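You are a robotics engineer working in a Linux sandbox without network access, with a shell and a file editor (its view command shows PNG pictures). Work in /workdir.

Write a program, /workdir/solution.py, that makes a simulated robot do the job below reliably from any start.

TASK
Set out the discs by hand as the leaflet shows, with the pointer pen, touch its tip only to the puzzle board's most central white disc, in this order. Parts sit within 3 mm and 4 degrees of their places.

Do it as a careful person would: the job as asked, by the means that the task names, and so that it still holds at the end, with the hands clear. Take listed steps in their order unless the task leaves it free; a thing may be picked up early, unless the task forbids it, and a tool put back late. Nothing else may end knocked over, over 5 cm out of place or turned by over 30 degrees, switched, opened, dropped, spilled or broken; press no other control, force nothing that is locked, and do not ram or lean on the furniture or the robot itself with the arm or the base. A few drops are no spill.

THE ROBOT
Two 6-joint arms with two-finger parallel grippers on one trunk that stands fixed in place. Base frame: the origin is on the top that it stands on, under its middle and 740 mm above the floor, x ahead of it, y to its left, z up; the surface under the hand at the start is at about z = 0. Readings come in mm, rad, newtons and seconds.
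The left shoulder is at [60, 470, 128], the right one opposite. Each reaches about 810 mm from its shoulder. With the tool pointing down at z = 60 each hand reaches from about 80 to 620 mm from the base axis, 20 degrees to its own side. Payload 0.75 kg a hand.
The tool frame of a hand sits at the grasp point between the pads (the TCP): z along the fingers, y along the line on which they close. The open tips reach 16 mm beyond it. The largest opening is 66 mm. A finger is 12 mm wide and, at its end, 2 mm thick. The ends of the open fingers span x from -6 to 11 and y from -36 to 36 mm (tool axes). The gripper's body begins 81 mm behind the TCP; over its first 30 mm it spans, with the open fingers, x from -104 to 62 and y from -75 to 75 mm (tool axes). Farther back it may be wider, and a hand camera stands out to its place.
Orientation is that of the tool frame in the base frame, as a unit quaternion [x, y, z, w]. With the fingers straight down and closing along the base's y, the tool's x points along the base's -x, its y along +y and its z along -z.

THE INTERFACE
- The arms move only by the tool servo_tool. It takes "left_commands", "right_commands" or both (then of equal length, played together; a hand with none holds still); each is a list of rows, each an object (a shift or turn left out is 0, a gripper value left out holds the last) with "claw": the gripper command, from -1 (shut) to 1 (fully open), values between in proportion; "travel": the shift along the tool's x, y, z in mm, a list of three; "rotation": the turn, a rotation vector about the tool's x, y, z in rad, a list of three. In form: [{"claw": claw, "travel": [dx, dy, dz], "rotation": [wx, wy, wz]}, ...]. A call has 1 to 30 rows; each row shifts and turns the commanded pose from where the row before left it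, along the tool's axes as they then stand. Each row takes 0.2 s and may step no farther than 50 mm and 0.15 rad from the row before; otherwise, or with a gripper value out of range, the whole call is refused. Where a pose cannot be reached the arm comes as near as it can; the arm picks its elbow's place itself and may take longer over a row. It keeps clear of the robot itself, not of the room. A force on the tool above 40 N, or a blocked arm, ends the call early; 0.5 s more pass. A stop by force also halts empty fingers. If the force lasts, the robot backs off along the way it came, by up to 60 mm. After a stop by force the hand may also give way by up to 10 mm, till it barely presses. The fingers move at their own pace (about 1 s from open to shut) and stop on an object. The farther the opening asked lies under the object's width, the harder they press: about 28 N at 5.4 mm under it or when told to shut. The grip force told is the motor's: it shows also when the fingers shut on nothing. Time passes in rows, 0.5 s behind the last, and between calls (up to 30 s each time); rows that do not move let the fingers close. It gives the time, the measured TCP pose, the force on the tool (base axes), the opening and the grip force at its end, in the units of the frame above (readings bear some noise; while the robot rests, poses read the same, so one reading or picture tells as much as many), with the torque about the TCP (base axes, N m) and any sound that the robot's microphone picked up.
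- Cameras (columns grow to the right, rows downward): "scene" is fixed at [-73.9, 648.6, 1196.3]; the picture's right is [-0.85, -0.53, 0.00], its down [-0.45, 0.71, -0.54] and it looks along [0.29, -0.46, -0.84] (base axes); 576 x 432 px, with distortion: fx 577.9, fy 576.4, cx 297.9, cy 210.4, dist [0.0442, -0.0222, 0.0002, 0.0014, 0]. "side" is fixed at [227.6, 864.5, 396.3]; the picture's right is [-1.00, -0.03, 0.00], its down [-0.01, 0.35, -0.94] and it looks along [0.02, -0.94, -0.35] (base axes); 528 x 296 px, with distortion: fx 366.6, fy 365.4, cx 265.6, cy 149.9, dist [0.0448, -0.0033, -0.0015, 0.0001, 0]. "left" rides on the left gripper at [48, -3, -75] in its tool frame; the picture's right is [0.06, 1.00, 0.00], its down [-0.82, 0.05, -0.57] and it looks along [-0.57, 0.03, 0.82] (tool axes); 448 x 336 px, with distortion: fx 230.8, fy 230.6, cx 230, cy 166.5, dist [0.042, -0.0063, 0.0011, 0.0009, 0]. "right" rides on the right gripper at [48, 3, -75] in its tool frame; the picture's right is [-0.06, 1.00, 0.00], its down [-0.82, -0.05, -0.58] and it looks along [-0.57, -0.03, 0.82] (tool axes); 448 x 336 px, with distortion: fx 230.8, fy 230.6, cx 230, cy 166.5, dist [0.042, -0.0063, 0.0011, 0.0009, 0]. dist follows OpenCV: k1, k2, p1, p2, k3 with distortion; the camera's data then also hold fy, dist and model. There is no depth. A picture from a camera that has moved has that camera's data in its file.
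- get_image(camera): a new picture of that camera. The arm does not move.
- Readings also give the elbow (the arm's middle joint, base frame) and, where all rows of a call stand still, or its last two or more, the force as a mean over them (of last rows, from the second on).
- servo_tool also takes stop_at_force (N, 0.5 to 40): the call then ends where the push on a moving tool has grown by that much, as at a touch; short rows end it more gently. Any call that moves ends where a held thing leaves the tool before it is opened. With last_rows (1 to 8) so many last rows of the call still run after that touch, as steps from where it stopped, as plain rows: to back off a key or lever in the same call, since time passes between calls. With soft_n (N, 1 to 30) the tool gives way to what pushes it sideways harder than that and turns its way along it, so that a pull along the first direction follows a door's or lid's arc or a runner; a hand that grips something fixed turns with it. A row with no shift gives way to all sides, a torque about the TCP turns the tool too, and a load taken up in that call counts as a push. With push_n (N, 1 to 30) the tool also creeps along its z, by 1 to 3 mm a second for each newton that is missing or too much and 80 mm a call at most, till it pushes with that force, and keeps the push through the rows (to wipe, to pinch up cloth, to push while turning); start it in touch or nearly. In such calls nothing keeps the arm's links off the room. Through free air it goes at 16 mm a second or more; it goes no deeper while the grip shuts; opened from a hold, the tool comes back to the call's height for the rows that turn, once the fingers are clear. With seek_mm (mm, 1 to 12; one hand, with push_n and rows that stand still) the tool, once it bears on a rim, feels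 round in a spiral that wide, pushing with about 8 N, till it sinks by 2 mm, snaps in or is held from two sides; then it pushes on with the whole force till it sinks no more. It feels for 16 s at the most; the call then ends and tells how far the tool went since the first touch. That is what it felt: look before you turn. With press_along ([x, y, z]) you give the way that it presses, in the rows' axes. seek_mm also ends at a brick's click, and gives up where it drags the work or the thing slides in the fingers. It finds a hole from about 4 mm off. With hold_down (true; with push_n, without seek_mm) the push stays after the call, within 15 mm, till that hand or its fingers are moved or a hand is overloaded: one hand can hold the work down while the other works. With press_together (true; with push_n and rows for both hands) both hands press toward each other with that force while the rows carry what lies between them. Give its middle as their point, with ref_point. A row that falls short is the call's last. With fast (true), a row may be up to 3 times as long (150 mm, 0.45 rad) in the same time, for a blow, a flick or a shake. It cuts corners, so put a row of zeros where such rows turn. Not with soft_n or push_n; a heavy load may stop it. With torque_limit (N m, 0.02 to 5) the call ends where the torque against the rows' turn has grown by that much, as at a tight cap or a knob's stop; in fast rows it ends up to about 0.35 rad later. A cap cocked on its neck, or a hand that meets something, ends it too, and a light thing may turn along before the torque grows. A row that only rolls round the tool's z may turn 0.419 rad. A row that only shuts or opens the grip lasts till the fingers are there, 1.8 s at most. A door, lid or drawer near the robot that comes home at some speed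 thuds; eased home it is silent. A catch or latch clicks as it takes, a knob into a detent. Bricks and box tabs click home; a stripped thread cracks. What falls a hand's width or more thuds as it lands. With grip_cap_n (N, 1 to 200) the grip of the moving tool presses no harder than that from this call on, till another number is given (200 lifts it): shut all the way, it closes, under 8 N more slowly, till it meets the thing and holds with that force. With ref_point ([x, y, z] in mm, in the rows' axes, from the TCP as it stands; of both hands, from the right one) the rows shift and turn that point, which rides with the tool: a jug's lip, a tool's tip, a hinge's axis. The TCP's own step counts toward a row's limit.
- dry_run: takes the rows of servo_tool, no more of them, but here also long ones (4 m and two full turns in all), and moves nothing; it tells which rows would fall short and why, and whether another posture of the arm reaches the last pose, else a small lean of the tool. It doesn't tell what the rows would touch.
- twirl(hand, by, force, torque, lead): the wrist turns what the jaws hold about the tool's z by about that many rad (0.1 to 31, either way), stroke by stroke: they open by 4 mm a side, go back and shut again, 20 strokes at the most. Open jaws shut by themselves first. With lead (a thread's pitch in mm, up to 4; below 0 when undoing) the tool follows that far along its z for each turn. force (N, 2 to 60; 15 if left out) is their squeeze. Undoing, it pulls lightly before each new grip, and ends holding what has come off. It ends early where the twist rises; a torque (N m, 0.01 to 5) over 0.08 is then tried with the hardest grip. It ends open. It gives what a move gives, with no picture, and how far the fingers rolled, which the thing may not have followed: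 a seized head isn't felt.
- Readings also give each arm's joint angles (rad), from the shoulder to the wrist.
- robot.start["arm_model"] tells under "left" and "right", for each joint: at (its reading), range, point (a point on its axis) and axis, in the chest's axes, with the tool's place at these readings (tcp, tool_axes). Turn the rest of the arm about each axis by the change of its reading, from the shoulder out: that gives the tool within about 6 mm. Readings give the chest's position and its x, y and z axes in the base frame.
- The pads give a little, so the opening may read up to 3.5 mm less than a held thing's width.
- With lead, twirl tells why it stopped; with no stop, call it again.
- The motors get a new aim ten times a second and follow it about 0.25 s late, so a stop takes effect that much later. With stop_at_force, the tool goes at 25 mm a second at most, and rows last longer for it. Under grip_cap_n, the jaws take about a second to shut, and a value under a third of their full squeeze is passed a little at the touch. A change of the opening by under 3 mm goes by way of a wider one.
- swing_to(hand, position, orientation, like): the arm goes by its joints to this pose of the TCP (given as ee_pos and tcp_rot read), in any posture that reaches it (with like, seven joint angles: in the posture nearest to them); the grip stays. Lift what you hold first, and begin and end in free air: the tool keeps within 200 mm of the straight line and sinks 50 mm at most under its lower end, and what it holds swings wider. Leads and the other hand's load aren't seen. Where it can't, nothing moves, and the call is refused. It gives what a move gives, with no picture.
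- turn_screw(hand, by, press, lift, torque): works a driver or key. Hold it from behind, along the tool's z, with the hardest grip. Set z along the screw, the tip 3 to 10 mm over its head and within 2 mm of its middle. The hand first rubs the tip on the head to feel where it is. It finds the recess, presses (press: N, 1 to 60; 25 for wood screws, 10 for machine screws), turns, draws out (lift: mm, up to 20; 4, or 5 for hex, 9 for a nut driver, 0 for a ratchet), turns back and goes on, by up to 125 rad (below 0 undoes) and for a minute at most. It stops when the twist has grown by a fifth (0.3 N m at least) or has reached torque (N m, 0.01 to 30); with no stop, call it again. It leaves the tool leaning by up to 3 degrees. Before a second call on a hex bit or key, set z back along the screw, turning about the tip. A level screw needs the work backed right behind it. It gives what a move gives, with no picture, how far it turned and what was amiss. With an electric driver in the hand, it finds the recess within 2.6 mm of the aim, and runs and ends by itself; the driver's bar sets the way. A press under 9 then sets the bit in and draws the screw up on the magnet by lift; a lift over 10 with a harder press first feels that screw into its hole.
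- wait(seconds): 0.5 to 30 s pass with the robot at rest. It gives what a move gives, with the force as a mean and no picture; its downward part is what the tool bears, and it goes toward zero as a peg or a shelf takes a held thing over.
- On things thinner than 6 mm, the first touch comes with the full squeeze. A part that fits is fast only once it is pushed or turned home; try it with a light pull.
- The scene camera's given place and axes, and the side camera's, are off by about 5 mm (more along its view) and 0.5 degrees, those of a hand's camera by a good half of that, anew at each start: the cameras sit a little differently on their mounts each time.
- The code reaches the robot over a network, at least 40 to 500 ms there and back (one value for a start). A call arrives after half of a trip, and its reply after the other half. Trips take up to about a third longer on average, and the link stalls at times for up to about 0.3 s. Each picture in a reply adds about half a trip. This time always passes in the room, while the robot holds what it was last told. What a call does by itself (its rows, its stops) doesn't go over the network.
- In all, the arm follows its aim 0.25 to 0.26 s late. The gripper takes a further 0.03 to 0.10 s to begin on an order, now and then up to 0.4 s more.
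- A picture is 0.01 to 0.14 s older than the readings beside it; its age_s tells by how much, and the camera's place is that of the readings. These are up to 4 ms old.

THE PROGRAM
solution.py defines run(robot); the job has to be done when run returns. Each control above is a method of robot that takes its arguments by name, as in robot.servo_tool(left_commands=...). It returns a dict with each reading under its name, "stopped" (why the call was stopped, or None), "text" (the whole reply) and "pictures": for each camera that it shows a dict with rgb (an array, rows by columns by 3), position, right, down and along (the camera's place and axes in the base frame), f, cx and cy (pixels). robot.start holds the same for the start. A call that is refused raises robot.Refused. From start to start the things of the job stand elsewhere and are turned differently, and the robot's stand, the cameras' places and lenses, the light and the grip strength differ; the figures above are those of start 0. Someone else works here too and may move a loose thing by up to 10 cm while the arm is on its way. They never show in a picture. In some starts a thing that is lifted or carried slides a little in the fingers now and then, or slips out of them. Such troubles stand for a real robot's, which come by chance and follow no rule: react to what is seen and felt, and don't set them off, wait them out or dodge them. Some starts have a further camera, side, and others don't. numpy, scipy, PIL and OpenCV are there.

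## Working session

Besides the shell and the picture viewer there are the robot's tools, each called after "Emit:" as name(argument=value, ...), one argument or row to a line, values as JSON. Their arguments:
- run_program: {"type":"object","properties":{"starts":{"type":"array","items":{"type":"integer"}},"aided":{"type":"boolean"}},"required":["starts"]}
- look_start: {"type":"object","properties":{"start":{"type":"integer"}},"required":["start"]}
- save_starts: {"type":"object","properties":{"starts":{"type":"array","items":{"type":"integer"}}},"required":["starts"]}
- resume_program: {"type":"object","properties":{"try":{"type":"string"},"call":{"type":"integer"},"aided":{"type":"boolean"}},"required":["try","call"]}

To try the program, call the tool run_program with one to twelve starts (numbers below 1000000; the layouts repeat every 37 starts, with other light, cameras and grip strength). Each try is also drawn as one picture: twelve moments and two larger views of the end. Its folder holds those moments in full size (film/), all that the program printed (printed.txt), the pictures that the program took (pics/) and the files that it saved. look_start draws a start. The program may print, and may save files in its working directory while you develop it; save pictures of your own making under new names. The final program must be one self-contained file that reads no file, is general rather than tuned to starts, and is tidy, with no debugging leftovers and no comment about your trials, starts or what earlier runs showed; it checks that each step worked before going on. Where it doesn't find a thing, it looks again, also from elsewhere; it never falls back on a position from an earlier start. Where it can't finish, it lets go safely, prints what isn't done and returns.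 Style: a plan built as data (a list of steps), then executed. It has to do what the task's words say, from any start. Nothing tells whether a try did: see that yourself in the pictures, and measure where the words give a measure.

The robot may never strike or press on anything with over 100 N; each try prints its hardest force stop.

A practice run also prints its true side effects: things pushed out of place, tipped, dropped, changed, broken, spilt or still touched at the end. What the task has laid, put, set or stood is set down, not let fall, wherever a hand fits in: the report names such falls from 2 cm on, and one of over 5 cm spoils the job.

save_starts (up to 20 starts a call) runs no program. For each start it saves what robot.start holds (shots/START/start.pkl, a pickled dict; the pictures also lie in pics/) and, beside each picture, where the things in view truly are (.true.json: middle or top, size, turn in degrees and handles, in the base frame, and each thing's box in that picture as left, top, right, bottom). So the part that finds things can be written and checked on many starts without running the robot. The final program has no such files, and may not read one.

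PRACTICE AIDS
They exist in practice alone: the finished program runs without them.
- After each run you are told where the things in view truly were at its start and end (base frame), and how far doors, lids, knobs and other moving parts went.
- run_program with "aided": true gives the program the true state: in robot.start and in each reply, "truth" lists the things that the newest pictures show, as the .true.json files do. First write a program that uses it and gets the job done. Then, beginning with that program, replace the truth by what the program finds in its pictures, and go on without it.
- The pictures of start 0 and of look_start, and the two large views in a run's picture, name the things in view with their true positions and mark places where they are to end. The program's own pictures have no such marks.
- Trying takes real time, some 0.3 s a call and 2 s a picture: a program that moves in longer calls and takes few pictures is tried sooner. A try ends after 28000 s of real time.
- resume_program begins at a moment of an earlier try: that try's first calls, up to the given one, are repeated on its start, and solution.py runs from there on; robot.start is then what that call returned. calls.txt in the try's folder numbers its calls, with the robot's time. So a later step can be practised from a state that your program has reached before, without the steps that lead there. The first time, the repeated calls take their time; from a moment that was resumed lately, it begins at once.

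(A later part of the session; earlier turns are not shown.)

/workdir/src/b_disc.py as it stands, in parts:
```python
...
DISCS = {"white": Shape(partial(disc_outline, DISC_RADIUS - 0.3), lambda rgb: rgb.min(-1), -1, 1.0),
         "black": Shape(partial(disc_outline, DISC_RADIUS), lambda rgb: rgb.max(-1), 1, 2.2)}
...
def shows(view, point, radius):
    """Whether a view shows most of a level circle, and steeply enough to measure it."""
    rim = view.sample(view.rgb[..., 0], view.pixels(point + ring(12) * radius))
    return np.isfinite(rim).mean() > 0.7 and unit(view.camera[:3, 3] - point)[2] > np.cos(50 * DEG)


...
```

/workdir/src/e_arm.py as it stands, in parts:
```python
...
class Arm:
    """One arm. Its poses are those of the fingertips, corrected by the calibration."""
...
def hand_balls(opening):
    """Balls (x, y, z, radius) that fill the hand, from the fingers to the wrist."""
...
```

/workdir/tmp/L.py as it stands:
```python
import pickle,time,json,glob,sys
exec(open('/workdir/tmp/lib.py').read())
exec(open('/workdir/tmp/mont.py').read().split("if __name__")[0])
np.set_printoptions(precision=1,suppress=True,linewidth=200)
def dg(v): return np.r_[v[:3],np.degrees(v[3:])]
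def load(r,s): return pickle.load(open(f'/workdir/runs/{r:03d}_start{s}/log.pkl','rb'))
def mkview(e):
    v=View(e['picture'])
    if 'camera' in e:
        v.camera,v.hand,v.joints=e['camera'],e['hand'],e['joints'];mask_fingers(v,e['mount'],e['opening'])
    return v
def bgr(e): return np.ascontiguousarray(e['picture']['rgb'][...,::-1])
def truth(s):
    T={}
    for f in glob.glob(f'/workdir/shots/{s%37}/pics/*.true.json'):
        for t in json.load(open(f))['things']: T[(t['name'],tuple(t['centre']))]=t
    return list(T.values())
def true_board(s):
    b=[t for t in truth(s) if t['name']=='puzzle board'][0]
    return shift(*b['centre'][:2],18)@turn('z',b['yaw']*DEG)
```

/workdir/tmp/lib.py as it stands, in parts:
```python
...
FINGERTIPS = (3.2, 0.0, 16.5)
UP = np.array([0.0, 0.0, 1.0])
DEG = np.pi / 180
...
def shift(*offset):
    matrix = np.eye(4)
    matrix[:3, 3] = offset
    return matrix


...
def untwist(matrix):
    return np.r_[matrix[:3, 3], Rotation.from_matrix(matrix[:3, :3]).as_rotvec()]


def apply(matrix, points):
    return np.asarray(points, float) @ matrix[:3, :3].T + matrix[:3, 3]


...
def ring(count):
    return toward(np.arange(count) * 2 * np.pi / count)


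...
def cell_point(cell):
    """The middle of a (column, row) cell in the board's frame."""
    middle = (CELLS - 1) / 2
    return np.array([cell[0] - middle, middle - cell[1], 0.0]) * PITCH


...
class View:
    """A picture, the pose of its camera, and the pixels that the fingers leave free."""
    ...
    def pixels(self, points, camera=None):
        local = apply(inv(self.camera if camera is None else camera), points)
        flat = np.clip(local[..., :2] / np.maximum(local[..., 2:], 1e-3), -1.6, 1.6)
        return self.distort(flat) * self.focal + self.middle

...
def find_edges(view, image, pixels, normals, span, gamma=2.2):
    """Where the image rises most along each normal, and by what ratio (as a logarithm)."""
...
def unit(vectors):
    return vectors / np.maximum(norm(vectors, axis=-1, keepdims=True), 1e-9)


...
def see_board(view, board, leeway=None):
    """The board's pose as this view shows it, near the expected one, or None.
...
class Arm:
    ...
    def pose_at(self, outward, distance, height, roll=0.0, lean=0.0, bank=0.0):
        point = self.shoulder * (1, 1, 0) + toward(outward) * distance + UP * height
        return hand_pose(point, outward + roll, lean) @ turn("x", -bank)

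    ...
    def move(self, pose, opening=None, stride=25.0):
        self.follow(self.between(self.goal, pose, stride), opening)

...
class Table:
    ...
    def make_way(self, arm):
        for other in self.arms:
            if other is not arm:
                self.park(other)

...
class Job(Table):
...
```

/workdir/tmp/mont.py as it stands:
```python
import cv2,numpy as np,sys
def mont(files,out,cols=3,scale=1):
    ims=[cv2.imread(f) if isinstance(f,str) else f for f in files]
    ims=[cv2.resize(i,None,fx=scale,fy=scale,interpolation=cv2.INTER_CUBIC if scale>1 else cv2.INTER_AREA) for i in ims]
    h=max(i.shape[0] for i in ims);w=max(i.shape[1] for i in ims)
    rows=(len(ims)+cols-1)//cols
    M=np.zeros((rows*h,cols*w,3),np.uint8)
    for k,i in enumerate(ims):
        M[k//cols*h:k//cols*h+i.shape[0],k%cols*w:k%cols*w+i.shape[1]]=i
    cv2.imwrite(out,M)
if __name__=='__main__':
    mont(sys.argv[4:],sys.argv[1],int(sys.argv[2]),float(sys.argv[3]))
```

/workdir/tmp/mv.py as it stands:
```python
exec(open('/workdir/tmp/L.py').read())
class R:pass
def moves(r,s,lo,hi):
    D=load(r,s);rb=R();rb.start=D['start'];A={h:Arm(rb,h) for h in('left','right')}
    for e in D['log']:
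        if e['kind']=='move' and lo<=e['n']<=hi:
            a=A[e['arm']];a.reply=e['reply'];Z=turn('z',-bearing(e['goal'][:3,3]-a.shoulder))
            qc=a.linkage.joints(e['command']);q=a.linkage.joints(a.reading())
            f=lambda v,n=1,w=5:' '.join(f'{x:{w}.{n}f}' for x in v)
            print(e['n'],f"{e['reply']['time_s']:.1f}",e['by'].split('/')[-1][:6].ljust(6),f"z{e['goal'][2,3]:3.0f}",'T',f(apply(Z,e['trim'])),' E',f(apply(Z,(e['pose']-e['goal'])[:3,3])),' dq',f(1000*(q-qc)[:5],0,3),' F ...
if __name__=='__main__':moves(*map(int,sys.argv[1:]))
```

```bash
cd /workdir; cat runs/010_start*/notes.txt
```

```text
7 True | 
b2 left 0.03 [0.0 0.0 0.0] -1 477 | see [0.2 0.2 -0.6] 1.00 | d [-0.4 0.9 0.0] | d [1.5 -0.2 0.1] | grip [0.3 0.4 0.3] 38.60 | board [-0.1 0.0 -0.2 -0.0 0.0 -0.1] | held [1.7 0.6 1.2 0.1 -0.2] 1.06 | d [-0.4 -0.3 0.2] | down [3.2 1.3 -1.1 -13.1] piv 0.41 tip 1.22 None | fwd [-1.4 -1.2 -0.8 -13.9] piv 0.87 tip 1.47 None | level [-0.6 -1.2 -2.8 -4.6] piv 1.13 tip -0.33 None | seat [-0.3 -1.3 1.0] 2.59 1.00 | 
c3 right 4.07 [28.0 15.0 -165.0] 1 656 | see [-0.1 0.0 0.5] 1.00 | d [-0.7 0.2 -0.5] | d [-0.0 0.1 0.9] | grip [-0.5 -1.1 0.6] 38.40 | board [0.5 0.2 0.3 0.1 -0.1 0.1] | held [-0.1 0.2 0.4 0.0 -2.1] 0.91 | d [0.3 -0.4 -0.9] | down [-5.4 0.0 -0.9 12.7] piv -1.94 tip 5.92 [-0.2 0.2 -0.2] | fwd [1.0 -0.2 -0.8 12.7] piv -2.60 tip 6.11 [0.0 0.1 0.0] | level [0.1 0.5 -3.5 3.3] piv -0.68 tip 2.92 [-0.1 -0.2 -0.1] | seat [0.4 0.6 1.4] 2.26 1.00 | 
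c2 left 0.39 [0.0 0.0 0.0] -1 514 | see [-0.0 0.2 -0.6] 1.00 | d [1.7 1.9 0.4] | d [0.5 0.1 -0.2] | grip [-1.1 1.9 0.1] 38.50 | board [-0.5 -0.3 -0.2 0.0 0.2 -0.0] | held [-0.2 1.0 0.9 -0.0 2.7] 0.74 | d [-1.1 1.2 -1.5] | d [-0.5 -0.2 -0.1] | down [4.5 1.1 -0.9 -13.1] piv -0.26 tip 1.56 None | fwd [-0.8 -0.0 -0.7 -13.5] piv -0.10 tip 1.72 None | level [-0.5 -0.1 -2.0 -4.3] piv -0.10 tip 0.58 [0.1 -0.1 0.3] | seat [1.0 -0.2 -1.3] 1.28 0.96 | 
c4 left 0.11 [0.0 0.0 15.0] 1 443 | see [0.1 0.1 -0.7] 1.00 | d [-0.2 -0.3 -1.0] | d [0.2 0.5 0.0] | grip [-0.4 -0.1 0.0] 38.40 | board [0.5 0.1 0.6 -0.0 -0.1 -0.0] | held [0.5 -0.1 0.1 0.3 0.7] 0.97 | d [-1.0 0.3 -0.8] | d [0.6 -0.3 -1.1] | down [-3.5 0.2 -2.8 13.0] piv 0.54 tip 0.84 [-0.1 -0.1 -0.2] | fwd [2.0 -0.1 -2.6 13.6] piv 0.57 tip 1.09 [-0.0 -0.1 -0.2] | level [1.2 0.1 -4.6 4.0] piv -1.23 tip -1.09 [-0.3 -0.2 -0.3] | seat [0.6 0.9 -1.9] 2.79 0.94 | 
d3 right 1.96 [-10.0 0.0 0.0] -1 608 | see [-0.2 0.4 -0.4] 0.96 | d [-1.5 0.4 0.5] | d [0.2 0.2 1.1] | grip [-0.7 -1.9 -0.8] 38.50 | board [-0.5 -0.2 -0.1 -0.0 -0.0 0.0] | held [-1.0 -0.7 0.6 0.2 2.2] 0.97 | d [-1.2 -2.7 -3.9] | d [0.6 -0.2 -0.8] | down [3.5 0.2 -2.0 -12.4] piv 0.15 tip 0.92 None | fwd [-0.7 -1.0 -1.9 -12.6] piv 0.01 tip 1.07 None | level [-0.1 -1.1 -3.3 -3.3] piv -0.03 tip -0.41 [0.0 0.2 -0.2] | seat [0.3 1.3 -2.1] 1.49 0.88 | 
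d4 left 0.46 [0.0 0.0 15.0] 1 489 | see [0.3 -0.4 -0.1] 1.00 | d [-1.0 0.4 0.2] | d [-0.2 1.1 -0.5] | grip [0.3 -1.1 0.7] 38.40 | board [0.4 0.3 -0.1 -0.0 0.0 0.0] | held [1.2 0.4 -0.5 -0.3 -0.7] 0.97 | d [-0.5 0.4 -0.2] | down [-2.8 0.3 -2.9 12.8] piv 1.22 tip 1.93 [-0.0 0.2 0.2] | fwd [2.4 -0.1 -2.7 13.6] piv 1.08 tip 2.09 [-0.1 -0.0 -0.0] | level [1.7 -0.2 -4.7 3.9] piv 0.84 tip 0.00 [0.1 -0.2 0.1] | seat [-0.1 0.9 -1.6] 4.32 0.94 | 
e4 right 0.03 [0.0 0.0 0.0] -1 535 | see [0.7 0.4 0.1] 0.94 | d [-0.3 -0.4 -1.5] | d [0.7 -0.7 0.3] | grip [-1.5 -0.7 0.1] 38.40 | board [-0.5 -0.3 -0.2 0.0 0.0 0.0] | held [-0.2 0.1 -0.3 0.2 0.3] 0.91 | d [-0.2 -0.4 -1.3] | down [2.3 -0.1 -2.6 -12.2] piv -0.24 tip 1.08 [0.1 0.1 0.2] | fwd [-0.9 0.3 -2.7 -12.7] piv 0.07 tip 1.00 [-0.1 0.2 -0.1] | level [-0.6 0.2 -3.8 -3.7] piv -0.92 tip 0.08 [-0.0 0.3 0.2] | seat [0.2 -0.5 -1.4] 3.38 0.90
7 True | 
b2 right 0.06 [0.0 0.0 0.0] -1 480 | see [0.2 -0.1 -0.1] 0.88 | d [-1.3 0.2 -0.2] | d [0.4 0.4 -0.0] | grip [-0.5 -0.5 0.2] 38.40 | board [0.0 0.2 -0.1 -0.0 0.0 0.0] | held [-1.3 0.1 1.2 -0.0 0.5] 0.94 | d [0.0 0.1 -0.8] | down [6.0 -0.2 -1.1 -12.6] piv 1.84 tip 1.66 [-0.0 -0.4 0.0] | fwd [-0.4 0.1 -0.9 -12.7] piv 2.43 tip 1.90 [0.1 -0.1 0.1] | level [-0.1 1.0 -2.6 -3.7] piv 1.95 tip 0.03 [-0.0 -0.2 0.0] | seat [0.4 0.6 1.2] 5.28 0.96 | 
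c3 left 0.11 [0.0 0.0 0.0] -1 485 | see [0.1 0.6 0.1] 1.00 | d [0.2 -0.5 -0.0] | d [-0.9 -0.2 -0.2] | grip [0.8 0.4 0.5] 38.40 | board [0.2 -0.8 0.4 0.1 -0.1 -0.0] | held [-0.1 0.8 0.9 0.1 0.8] 1.00 | d [-0.1 -0.2 -0.4] | down [4.7 0.2 -1.0 -13.4] piv 0.92 tip 2.31 [-0.1 0.1 -0.4] | fwd [-2.3 0.1 -0.6 -13.4] piv 0.83 tip 2.71 [-0.1 0.3 -0.2] | level [-1.5 0.4 -3.6 -4.0] piv 0.99 tip -0.43 [-0.0 0.3 -0.4] | seat [1.5 0.5 0.9] 2.75 1.00 | 
c2 right 0.70 [0.0 0.0 -30.0] -1 532 | see [0.3 0.5 -0.6] 0.98 | d [0.5 -0.1 -0.5] | d [-0.0 1.1 1.1] | grip [-0.8 -1.1 0.3] 38.40 | board [-0.0 0.6 -0.3 -0.1 0.1 0.0] | held [-2.1 -0.9 0.9 -0.1 0.1] 1.00 | d [0.2 -0.8 -1.1] | down [3.7 0.5 -2.6 -12.4] piv 0.09 tip 0.49 [-0.1 -0.1 -0.1] | fwd [0.2 -1.1 -2.6 -12.9] piv 0.44 tip 0.58 [-0.3 -0.1 -0.1] | level [-0.7 -0.1 -4.2 -3.7] piv 0.23 tip -1.28 [-0.1 -0.1 -0.2] | seat [-0.2 0.1 -2.2] 1.66 0.92 | 
c4 right 0.69 [-10.0 0.0 -30.0] -1 571 | see [0.3 0.5 -1.0] 0.96 | d [-0.0 0.0 -0.5] | d [-0.6 -2.1 -1.6] | d [-0.4 0.2 -0.0] | grip [-0.7 -0.6 -0.1] 38.40 | board [0.2 0.2 0.0 0.1 0.0 0.0] | held [-0.9 -0.2 0.7 -0.0 1.3] 0.88 | d [1.0 -1.2 -0.5] | d [-0.2 -0.4 -0.5] | down [4.8 0.8 -1.5 -12.9] piv 0.75 tip 2.18 [-0.0 0.3 0.6] | fwd [0.8 -0.9 -1.4 -13.3] piv 0.89 tip 2.32 [-0.0 -0.5 -0.5] | level [-0.7 -0.6 -2.9 -3.7] piv 0.63 tip 0.63 [-0.3 -0.4 0.2] | seat [-0.2 -0.5 -2.0] 0.79 0.98 | 
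d3 left 0.11 [0.0 -15.0 0.0] 1 438 | see [0.3 0.2 -0.4] 1.00 | d [-0.1 -0.1 -0.5] | d [-0.4 -0.6 0.6] | grip [0.6 1.0 0.9] 38.40 | board [-0.3 -0.2 -0.2 -0.1 0.0 -0.1] | held [1.0 0.2 0.9 -0.2 0.0] 0.97 | d [-0.3 0.3 -0.5] | down [-3.2 -0.3 -2.9 12.6] piv 1.05 tip 1.10 [-0.2 -0.1 0.0] | fwd [1.8 -0.0 -2.5 13.3] piv 0.93 tip 1.50 [0.1 -0.1 0.2] | level [1.5 0.0 -4.1 3.8] piv -0.37 tip -0.52 [0.1 -0.2 0.1] | seat [-0.7 -0.9 -0.9] 6.44 0.94 | 
d4 left 0.80 [10.0 -15.0 15.0] -1 468 | see [0.5 -0.2 0.1] 0.98 | d [0.6 0.4 -2.3] | d [0.9 0.3 -17.4] | grip [2.5 0.7 19.0] 28.20 | 
e4 left 0.10 [0.0 0.0 0.0] 1 426 | see [0.2 0.4 -0.4] 1.00 | d [-0.2 -0.5 -19.5] | d [-0.7 0.2 -19.7] | grip [-0.0 -0.7 20.1] 28.20
```

```bash
cd /workdir; python3 tmp/mv.py 10 1 254 272; python3 - <<'E'
exec(open('/workdir/tmp/L.py').read())
D=load(10,1)
for e in D['log']:
    if e['kind']=='move' and 257<=e['n']<=265:print(e['n'],[l for l in e['reply']['text'].split('\n') if not l.startswith(('left_','right_','chest','time','truth'))])
ims=[bgr(e) for e in D['log'] if e['kind']=='fixed']+[bgr(e) for e in D['log'] if e['kind']=='look' and 255<e['n']<260]
mont(ims+sorted(glob.glob('runs/010_start1/film/*'))[10:11],'tmp/m.png',3,1)
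print(sorted(glob.glob('runs/010_start1/film/*'))[8:])
E
```

```text
255 381.8 travel z 40 T   0.0   0.0   0.0  E  -1.1  -1.9  -1.5  dq   8   4   0 -21 -11  F   3  -1  -0
258 384.7 descen z 30 T   0.0   0.0   0.0  E  -1.9  -1.9  -2.4  dq  12  -8   1 -22  -6  F   1   0   2
259 386.1 descen z 20 T   1.5   1.5   1.9  E  -0.6  -0.4   2.3  dq  12 -10  -8 -25  13  F  -0  -1   2
260 387.1 descen z 12 T   2.0   1.8   0.0  E  -0.7  -0.4  10.2  dq  10 -48 -24 -27  67  F   1  -1   2
261 388.1 descen z  8 T   2.6   2.1  -8.1  E  -0.9  -0.4  14.1  dq   8 -99 -42 -30 136  F   0   0   2
262 389.1 descen z  5 T   3.4   2.4 -15.0  E  -0.9  -0.3  17.4  dq   7 -146 -54 -32 195  F   0  -1   0
263 390.3 set_op z  5 T   4.1   2.7 -15.0  E   2.6   0.5  18.3  dq   5 -144 -45 -28 193  F  -3  -2   0
264 393.6 travel z 40 T   0.0   0.0   0.0  E  -2.8  -2.6  33.2  dq   4 -74 -44 -12 122  F  -4   1  -1
267 396.7 descen z 29 T   0.0   0.0   0.0  E  -2.5  -2.1  34.2  dq  -1 -84 -54 -13 126  F   1  -0   2
268 398.1 descen z 19 T   2.0   1.7 -15.0  E  -0.0   0.5  19.5  dq  -1 -93 -45 -13 124  F   1  -0   2
269 399.3 descen z 11 T   2.1   1.2 -15.0  E  -0.3   0.7  19.6  dq   5 -94 -46 -13 132  F   0   0   2
270 400.3 descen z  7 T   2.3   0.6 -15.0  E  -0.5   0.7  20.1  dq  10 -97 -43 -13 133  F   1  -0   2
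271 401.3 descen z  4 T   2.7   0.1 -15.0  E   0.8   0.1  19.7  dq   9 -96 -43 -13 130  F   1   0   2
272 402.5 set_op z  4 T   2.1  -0.0 -15.0  E   0.3  -0.7  19.4  dq   7 -80 -45 -14 131  F   2   0  -1
258 ["left joints allow a turn about the tool's z of: [0.0, -0.175]"]
259 ["left joints allow a turn about the tool's z of: [0.0, -0.175]"]
260 ["left hand out of reach, approached as far as the arm can: row 1 (row 1: the arm would meet the robot's body; short by 6.0 mm and 0.0 rad)", "left joints allow a turn about the tool's z of: [0.0, -0.175]"]
261 ["left hand out of reach, approached as far as the arm can: row 1 (row 1: the arm would meet the robot's body; short by 11.0 mm and 0.0 rad)", "left joints allow a turn about the tool's z of: [0.0, -0.175]"]
262 ["left hand out of reach, approached as far as the arm can: row 1 (row 1: the arm would meet the robot's body; short by 11.0 mm and 0.0 rad)", "left joints allow a turn about the tool's z of: [0.0, -0.175]"]
263 ["left joints allow a turn about the tool's z of: [0.349, -0.349]"]
264 ["left joints allow a turn about the tool's z of: [3.142, -2.967]"]
['runs/010_start1/film/08_224s.png', 'runs/010_start1/film/09_264s.png', 'runs/010_start1/film/10_326s.png', 'runs/010_start1/film/11_403s.png']
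```

View /workdir/tmp/m.png

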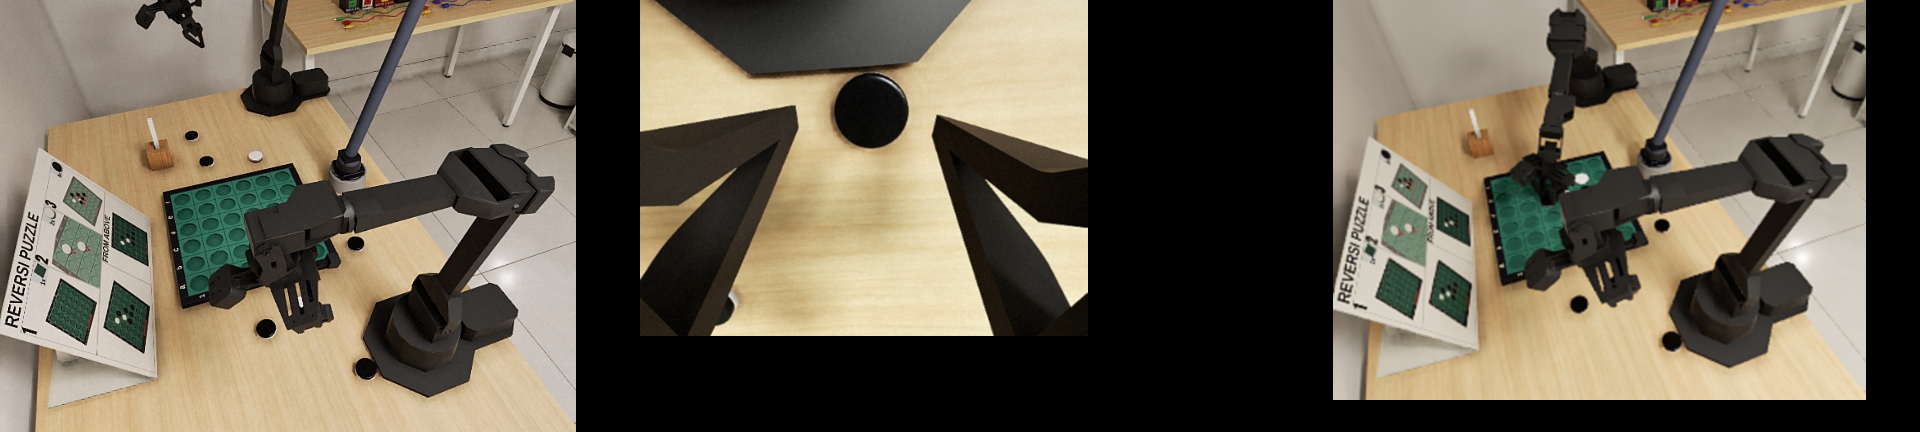

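```bash
cd /workdir; cat tmp/lib.py > solution.py; cat >> solution.py <<'E'
def note(*a):pass
def run(robot):
    import re
    job=Job(robot);arm=job.arms[0];job.make_way(None)
    short=lambda r:[l for l in r['text'].split('\n') if not l.startswith(('left_','right_','chest','time'))]
    def dry(poses,claw=.75):
        c=arm.command;rows=[]
        for p in poses:
            s=untwist(shift(*FINGERTIPS)@inv(c)@p@inv(shift(*FINGERTIPS)));c=p
            rows.append({'travel':s[:3].tolist(),'rotation':s[3:].tolist(),'claw':claw})
        return robot.dry_run(left_commands=rows)
    out=[];first=True
    for az,r in ((0,119),(-80,119),(0,130),(0,145),(0,160)):
        for roll in (0,45,90,165):
            line=f'az{az} r{r} roll{roll}: '
            for lean in (-35,-20,0,10,20,28,35,45):
                rep=dry([arm.pose_at(az*DEG,230,100,roll*DEG,lean*DEG),arm.pose_at(az*DEG,r,40,roll*DEG,lean*DEG),arm.pose_at(az*DEG,r,0,roll*DEG,lean*DEG)])
                m=re.findall(r'short by ([\d.]+)',rep['text'])
                if first and (lean in(10,35)):print({k:v for k,v in rep.items() if k!='text'},short(rep))
                line+=f"{lean}:{'/'.join(m) or 'ok'} "
            first=False;out.append(line)
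    open('notes.txt','w').write('\n'.join(out)+'\n')
    arm.move(arm.pose_at(0,300,20))
    r=robot.swing_to(hand='left',position=arm.reply['left_ee_pos'],orientation=arm.reply['left_tcp_rot'],like=arm.reply['left_joint angles'])
    print(arm.reply['left_ee_pos'],r['left_ee_pos'],r['time_s']-arm.reply['time_s'],short(r))
    print(robot.start['text'][-600:])
E
```

```text
(no output)
```

Emit:
run_program(
  starts=[0],
)

```text
start 0: the program ran to its end; ended at 41 s after 164 calls; force stops 0; side effects: none; picture: runs/011_start0/film.png
truly, at the start (base frame, mm): puzzle board middle [345.0, 80.0, 9.0], turned -90.0 degrees; puzzle disc middle [258.0, -141.0, 7.0], turned -87.0 degrees; puzzle disc middle [206.0, 313.0, 7.0], turned -112.0 degrees; puzzle disc middle [302.0, 349.0, 7.0], turned -98.0 degrees; puzzle disc middle [212.0, -381.0, 7.0], turned -52.0 degrees; puzzle disc middle [437.0, 331.0, 7.0], turned 118.0 degrees; puzzle disc middle [346.0, -178.0, 7.0], turned -39.0 degrees; puzzle disc middle [46.0, 270.0, 7.0], turned 135.0 degrees; pointer pen middle [336.0, -285.0, 76.0], turned -93.0 degrees; pen block middle [338.0, -280.0, 29.0], turned -93.0 degrees; leaflet middle [664.0, 116.0, 133.0], turned -92.0 degrees
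truly, at the end (base frame, mm): puzzle board middle [345.0, 80.0, 9.0], turned -90.0 degrees; puzzle disc middle [258.0, -141.0, 7.0], turned -87.0 degrees; puzzle disc middle [206.0, 313.0, 7.0], turned -112.0 degrees; puzzle disc middle [302.0, 349.0, 7.0], turned -98.0 degrees; puzzle disc middle [212.0, -381.0, 7.0], turned -52.0 degrees; puzzle disc middle [437.0, 331.0, 7.0], turned 118.0 degrees; puzzle disc middle [346.0, -178.0, 7.0], turned -39.0 degrees; puzzle disc middle [46.0, 270.0, 7.0], turned 135.0 degrees; pointer pen middle [336.0, -285.0, 76.0], turned -93.0 degrees; pen block middle [338.0, -280.0, 29.0], turned -93.0 degrees
{'stopped': None, 'left hand would fall short': "row 3 (row 3: the arm would meet the robot's body; short by 26.0 mm and 0.0 rad; no clear posture reaches the last pose from here; it does with the tool turned by [-0.175, 0.192, 0.017] rad about the base axes)", 'pictures': {}} ["left hand would fall short: row 3 (row 3: the arm would meet the robot's body; short by 26.0 mm and 0.0 rad; no clear posture reaches the last pose from here; it does with the tool turned by [-0.175, 0.192, 0.017] rad about the base axes)"]
{'stopped': None, 'every row is in reach': '', 'pictures': {}} ['every row is in reach']
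[360.1, 468.9, 32.5] [359.7, 468.8, 31.1] 0.8999999999999986 []
: [0.6, 0.5, 0.6]
left_moment: [-0.02, -0.01, -0.01]
left_opening: 66.0
left_gripper_force: 0.0
left_joint angles: [1.119, 0.705, 0.0, 0.559, 0.002, 1.902, 1.11]
left_elbow: [165.0, 253.9, 318.0]
right_ee_pos: [363.2, -276.7, 238.5]
right_tcp_rot: [-0.002, 1.0, -0.004, -0.008]
right_ft_force: [-0.3, -0.3, -0.2]
right_moment: [0.0, -0.03, 0.01]
right_opening: 66.0
right_gripper_force: 0.0
right_joint angles: [0.567, 0.012, 0.0, 1.522, 0.002, 1.625, 0.562]
right_elbow: [112.9, -435.9, 426.9]
chest position: [-0.1, 0.0, 127.9]
chest axes: [[1.0, -0.0002, 0.0], [0.0002, 1.0, 0.0], [0.0, 0.0, 1.0]]
```

```bash
cd /workdir; cat runs/011_start0/notes.txt
```

```text
az0 r119 roll0: -35:51.0 -20:21.0 0:7.0 10:26.0 20:ok 28:ok 35:ok 45:ok 
az0 r119 roll45: -35:54.0 -20:46.0 0:37.0 10:33.0 20:29.0 28:25.0 35:22.0 45:22.0 
az0 r119 roll90: -35:41.0 -20:41.0 0:40.0 10:42.0 20:46.0 28:47.0 35:50.0 45:51.0 
az0 r119 roll165: -35:ok -20:35.0 0:16.0 10:35.0 20:55.0 28:75.0 35:95.0 45:125.0 
az-80 r119 roll0: -35:50.0 -20:17.0 0:38.0 10:ok 20:ok 28:ok 35:ok 45:ok 
az-80 r119 roll45: -35:50.0 -20:36.0 0:27.0 10:23.0 20:19.0 28:16.0 35:12.0 45:11.0 
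az-80 r119 roll90: -35:45.0 -20:42.0 0:38.0 10:35.0 20:36.0 28:39.0 35:40.0 45:42.0 
az-80 r119 roll165: -35:ok -20:ok 0:16.0 10:35.0 20:55.0 28:75.0 35:93.0 45:122.0 
az0 r130 roll0: -35:43.0 -20:12.0 0:29.0 10:ok 20:ok 28:ok 35:ok 45:ok 
az0 r130 roll45: -35:45.0 -20:37.0 0:28.0 10:23.0 20:18.0 28:13.0 35:11.0 45:10.0 
az0 r130 roll90: -35:31.0 -20:31.0 0:31.0 10:33.0 20:36.0 28:37.0 35:39.0 45:40.0 
az0 r130 roll165: -35:ok -20:ok 0:6.0 10:24.0 20:46.0 28:66.0 35:85.0 45:116.0 
az0 r145 roll0: -35:29.0 -20:41.0 0:ok 10:ok 20:ok 28:ok 35:ok 45:ok 
az0 r145 roll45: -35:33.0 -20:25.0 0:14.0 10:9.0 20:39.0 28:ok 35:ok 45:ok 
az0 r145 roll90: -35:18.0 -20:18.0 0:17.0 10:20.0 20:23.0 28:24.0 35:25.0 45:25.0 
az0 r145 roll165: -35:ok -20:ok 0:17.0 10:10.0 20:33.0 28:55.0 35:74.0 45:103.0 
az0 r160 roll0: -35:15.0 -20:23.0 0:ok 10:ok 20:ok 28:ok 35:ok 45:ok 
az0 r160 roll45: -35:23.0 -20:13.0 0:38.0 10:23.0 20:ok 28:ok 35:ok 45:ok 
az0 r160 roll90: -35:4.0 -20:6.0 0:4.0 10:7.0 20:9.0 28:10.0 35:10.0 45:9.0 
az0 r160 roll165: -35:ok -20:ok 0:ok 10:35.0 20:23.0 28:45.0 35:63.0 45:90.0 
```

```bash
cd /workdir; python3 - <<'E'
exec(open('/workdir/tmp/L.py').read())
class R:pass
ims=[]
for s,c,h in ((0,'side','left'),(3,'scene','left'),(11,'scene','right'),(12,'scene','left'),(35,'scene','left'),(0,'scene','right'),(25,'scene','left'),(18,'scene','right')):
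    r=R();r.start=pickle.load(open(f'shots/{s}/start.pkl','rb'));a=Arm(r,h);p=r.start['pictures'][c];v=View(p)
    B=hand_balls(66);C=apply(a.pose,B[:,:3]);m=apply(a.pose,(0,0,-110));d=norm(m-v.camera[:3,3]);w=int(330*v.focal[0]/d);u=v.pixels(m);k=400/w
    im=cv2.resize(cv2.getRectSubPix(np.ascontiguousarray(p['rgb'][...,::-1]),(w,w),(float(u[0]),float(u[1]))),(400,400),interpolation=cv2.INTER_CUBIC)
    im=np.uint8(255*(im/255.)**.6)
    for x,rad in zip(C,B[:,3]):
        q=(v.pixels(x)-u)*k+200;cv2.circle(im,tuple(map(int,q)),int(rad*v.focal[0]/apply(inv(v.camera),x)[2]*k),(0,0,255),1)
    ims.append(im)
mont(ims,'tmp/m.png',4,1)
E
```

```text
(no output)
```

View /workdir/tmp/m.png

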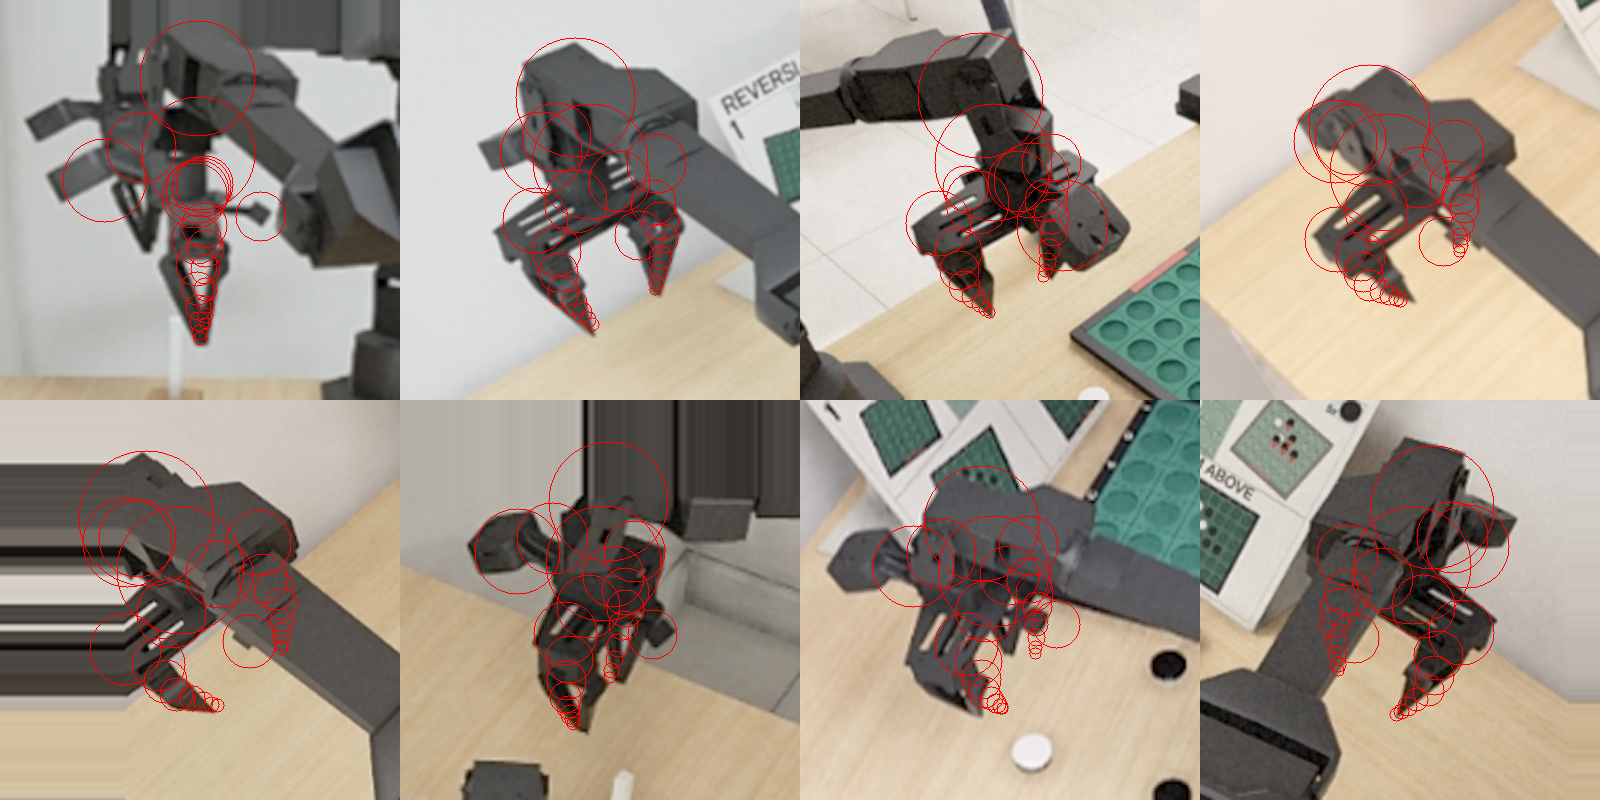

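```bash
cd /workdir; python3 - <<'E'
exec(open('/workdir/tmp/L.py').read())
D=load(10,0);E=[e for e in D['log'] if e['kind']=='look' and e['by'].endswith('place')]
D2=load(9,0);E2=[e for e in D2['log'] if e['kind']=='look' and e['by'].endswith('place')]
mont([bgr(E[i]) for i in (0,2,4,12,11)]+[bgr(E2[11])],'tmp/m.png',3,1.35)
print([(t['centre'],t['tilt']) for t in E2[11]['truth'] or [] if 'disc' in t['name']])
E
```

```text
[([367.0, 112.0, 19.0], 180), ([313.0, 112.0, 19.0], 0), ([419.0, 167.0, 19.0], 180), ([212.0, -381.0, 7.0], 0), ([421.0, 111.0, 21.0], 7), ([371.0, 58.0, 21.0], 7), ([319.0, 52.0, 22.0], 12)]
```

View /workdir/tmp/m.png

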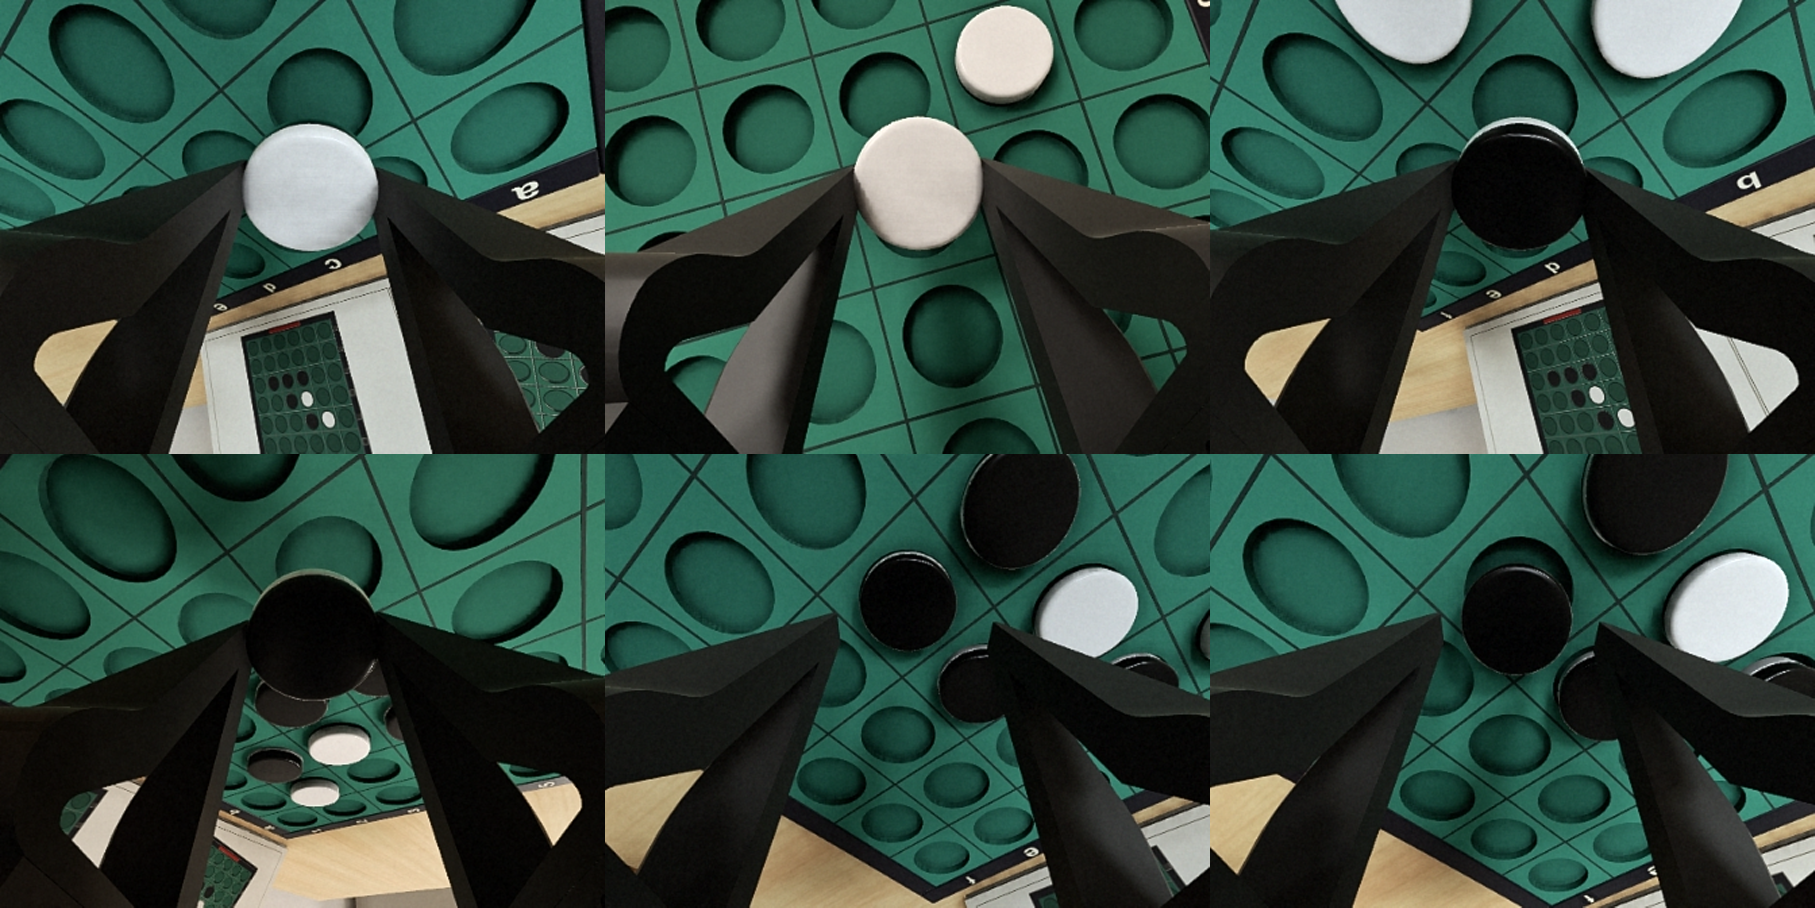

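```bash
cd /workdir; cat > tmp/t7.py <<'E'
exec(open('/workdir/tmp/L.py').read())
PAT={(1,1):'white',(2,2):'white',(2,1):'black',(2,3):'black',(3,2):'black',(3,3):'black',(4,3):'black'}
rows={'white':[],'black':[]}
for r,s in ((10,0),(10,1)):
    D=load(r,s);E=[e for e in D['log'] if e['kind']=='look' and e['by'].endswith('place')]
    for k,e in enumerate(E):
        v=mkview(e);B=see_board(v,e['board'])
        if B is None:print('none',s,k);continue
        for j,(cell,c) in enumerate(list(PAT.items())[:(k+1)//2]):
            P=B@shift(*cell_point(cell)+UP*1.5);sh=DISCS[c]
            if not shows(v,P[:3,3],22):continue
            rad=ring(48);eye=apply(inv(P),v.camera[:3,3]);side=rad@eye>20
            pts=rad*20+np.where(side[:,None],0,UP*6.5);px=v.pixels(apply(P,pts));al=unit(v.pixels(apply(P,pts+np.cross(UP,rad)))-px);n=np.c_[-al[:,1],al[:,0]]
            f,ra=find_edges(v,sh.channel(v.rgb),px,sh.outward*n,3,sh.gamma)
            d=lambda w:((v.pixels(apply(P,pts+w))-px)*n).sum(1)
            A=np.zeros((48,4+28));A[:,0]=d(rad)*~side;A[:,1]=d(UP)*~side;A[:,2]=d(rad)*side;A[:,3]=d(UP)*side
            o=4+2*(j+7*s);A[:,o]=d(np.eye(3)[0]);A[:,o+1]=d(np.eye(3)[1])
            rows[c].append(np.c_[A,((f-px)*n).sum(1),side][ra>.1])
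for c,R in rows.items():
    R=np.concatenate(R);f=least_squares(lambda x:np.r_[R[:,:-2]@x-R[:,-2],x[4:]*2],np.zeros(32),loss='cauchy',f_scale=.4)
    e=f.fun[:len(R)];np.set_printoptions(precision=2);print(c,len(R),f.x[:4],'res top',np.quantile(e[R[:,-1]==0],[.1,.5,.9]),'side',np.quantile(e[R[:,-1]==1],[.1,.5,.9]),f.x[4:][np.abs(f.x[4:])>1e-3])
E
python3 tmp/t7.py
```

```text
white 273 [-0.04 -0.66 -0.    0.91] res top [-0.14  0.    0.16] side [-0.28 -0.03  0.84] [ 0.05 -0.68  0.24  0.68  0.89  0.61  1.02 -0.28]
black 671 [-0.33 -0.37 -0.37  0.04] res top [-0.98 -0.03  0.36] side [-0.33  0.    0.3 ] [ 0.46 -0.74  0.57  0.42  0.87  0.57 -0.14  0.58  0.73 -0.82 -0.59  0.7  -0.57  0.71 -0.54 -0.48]
```

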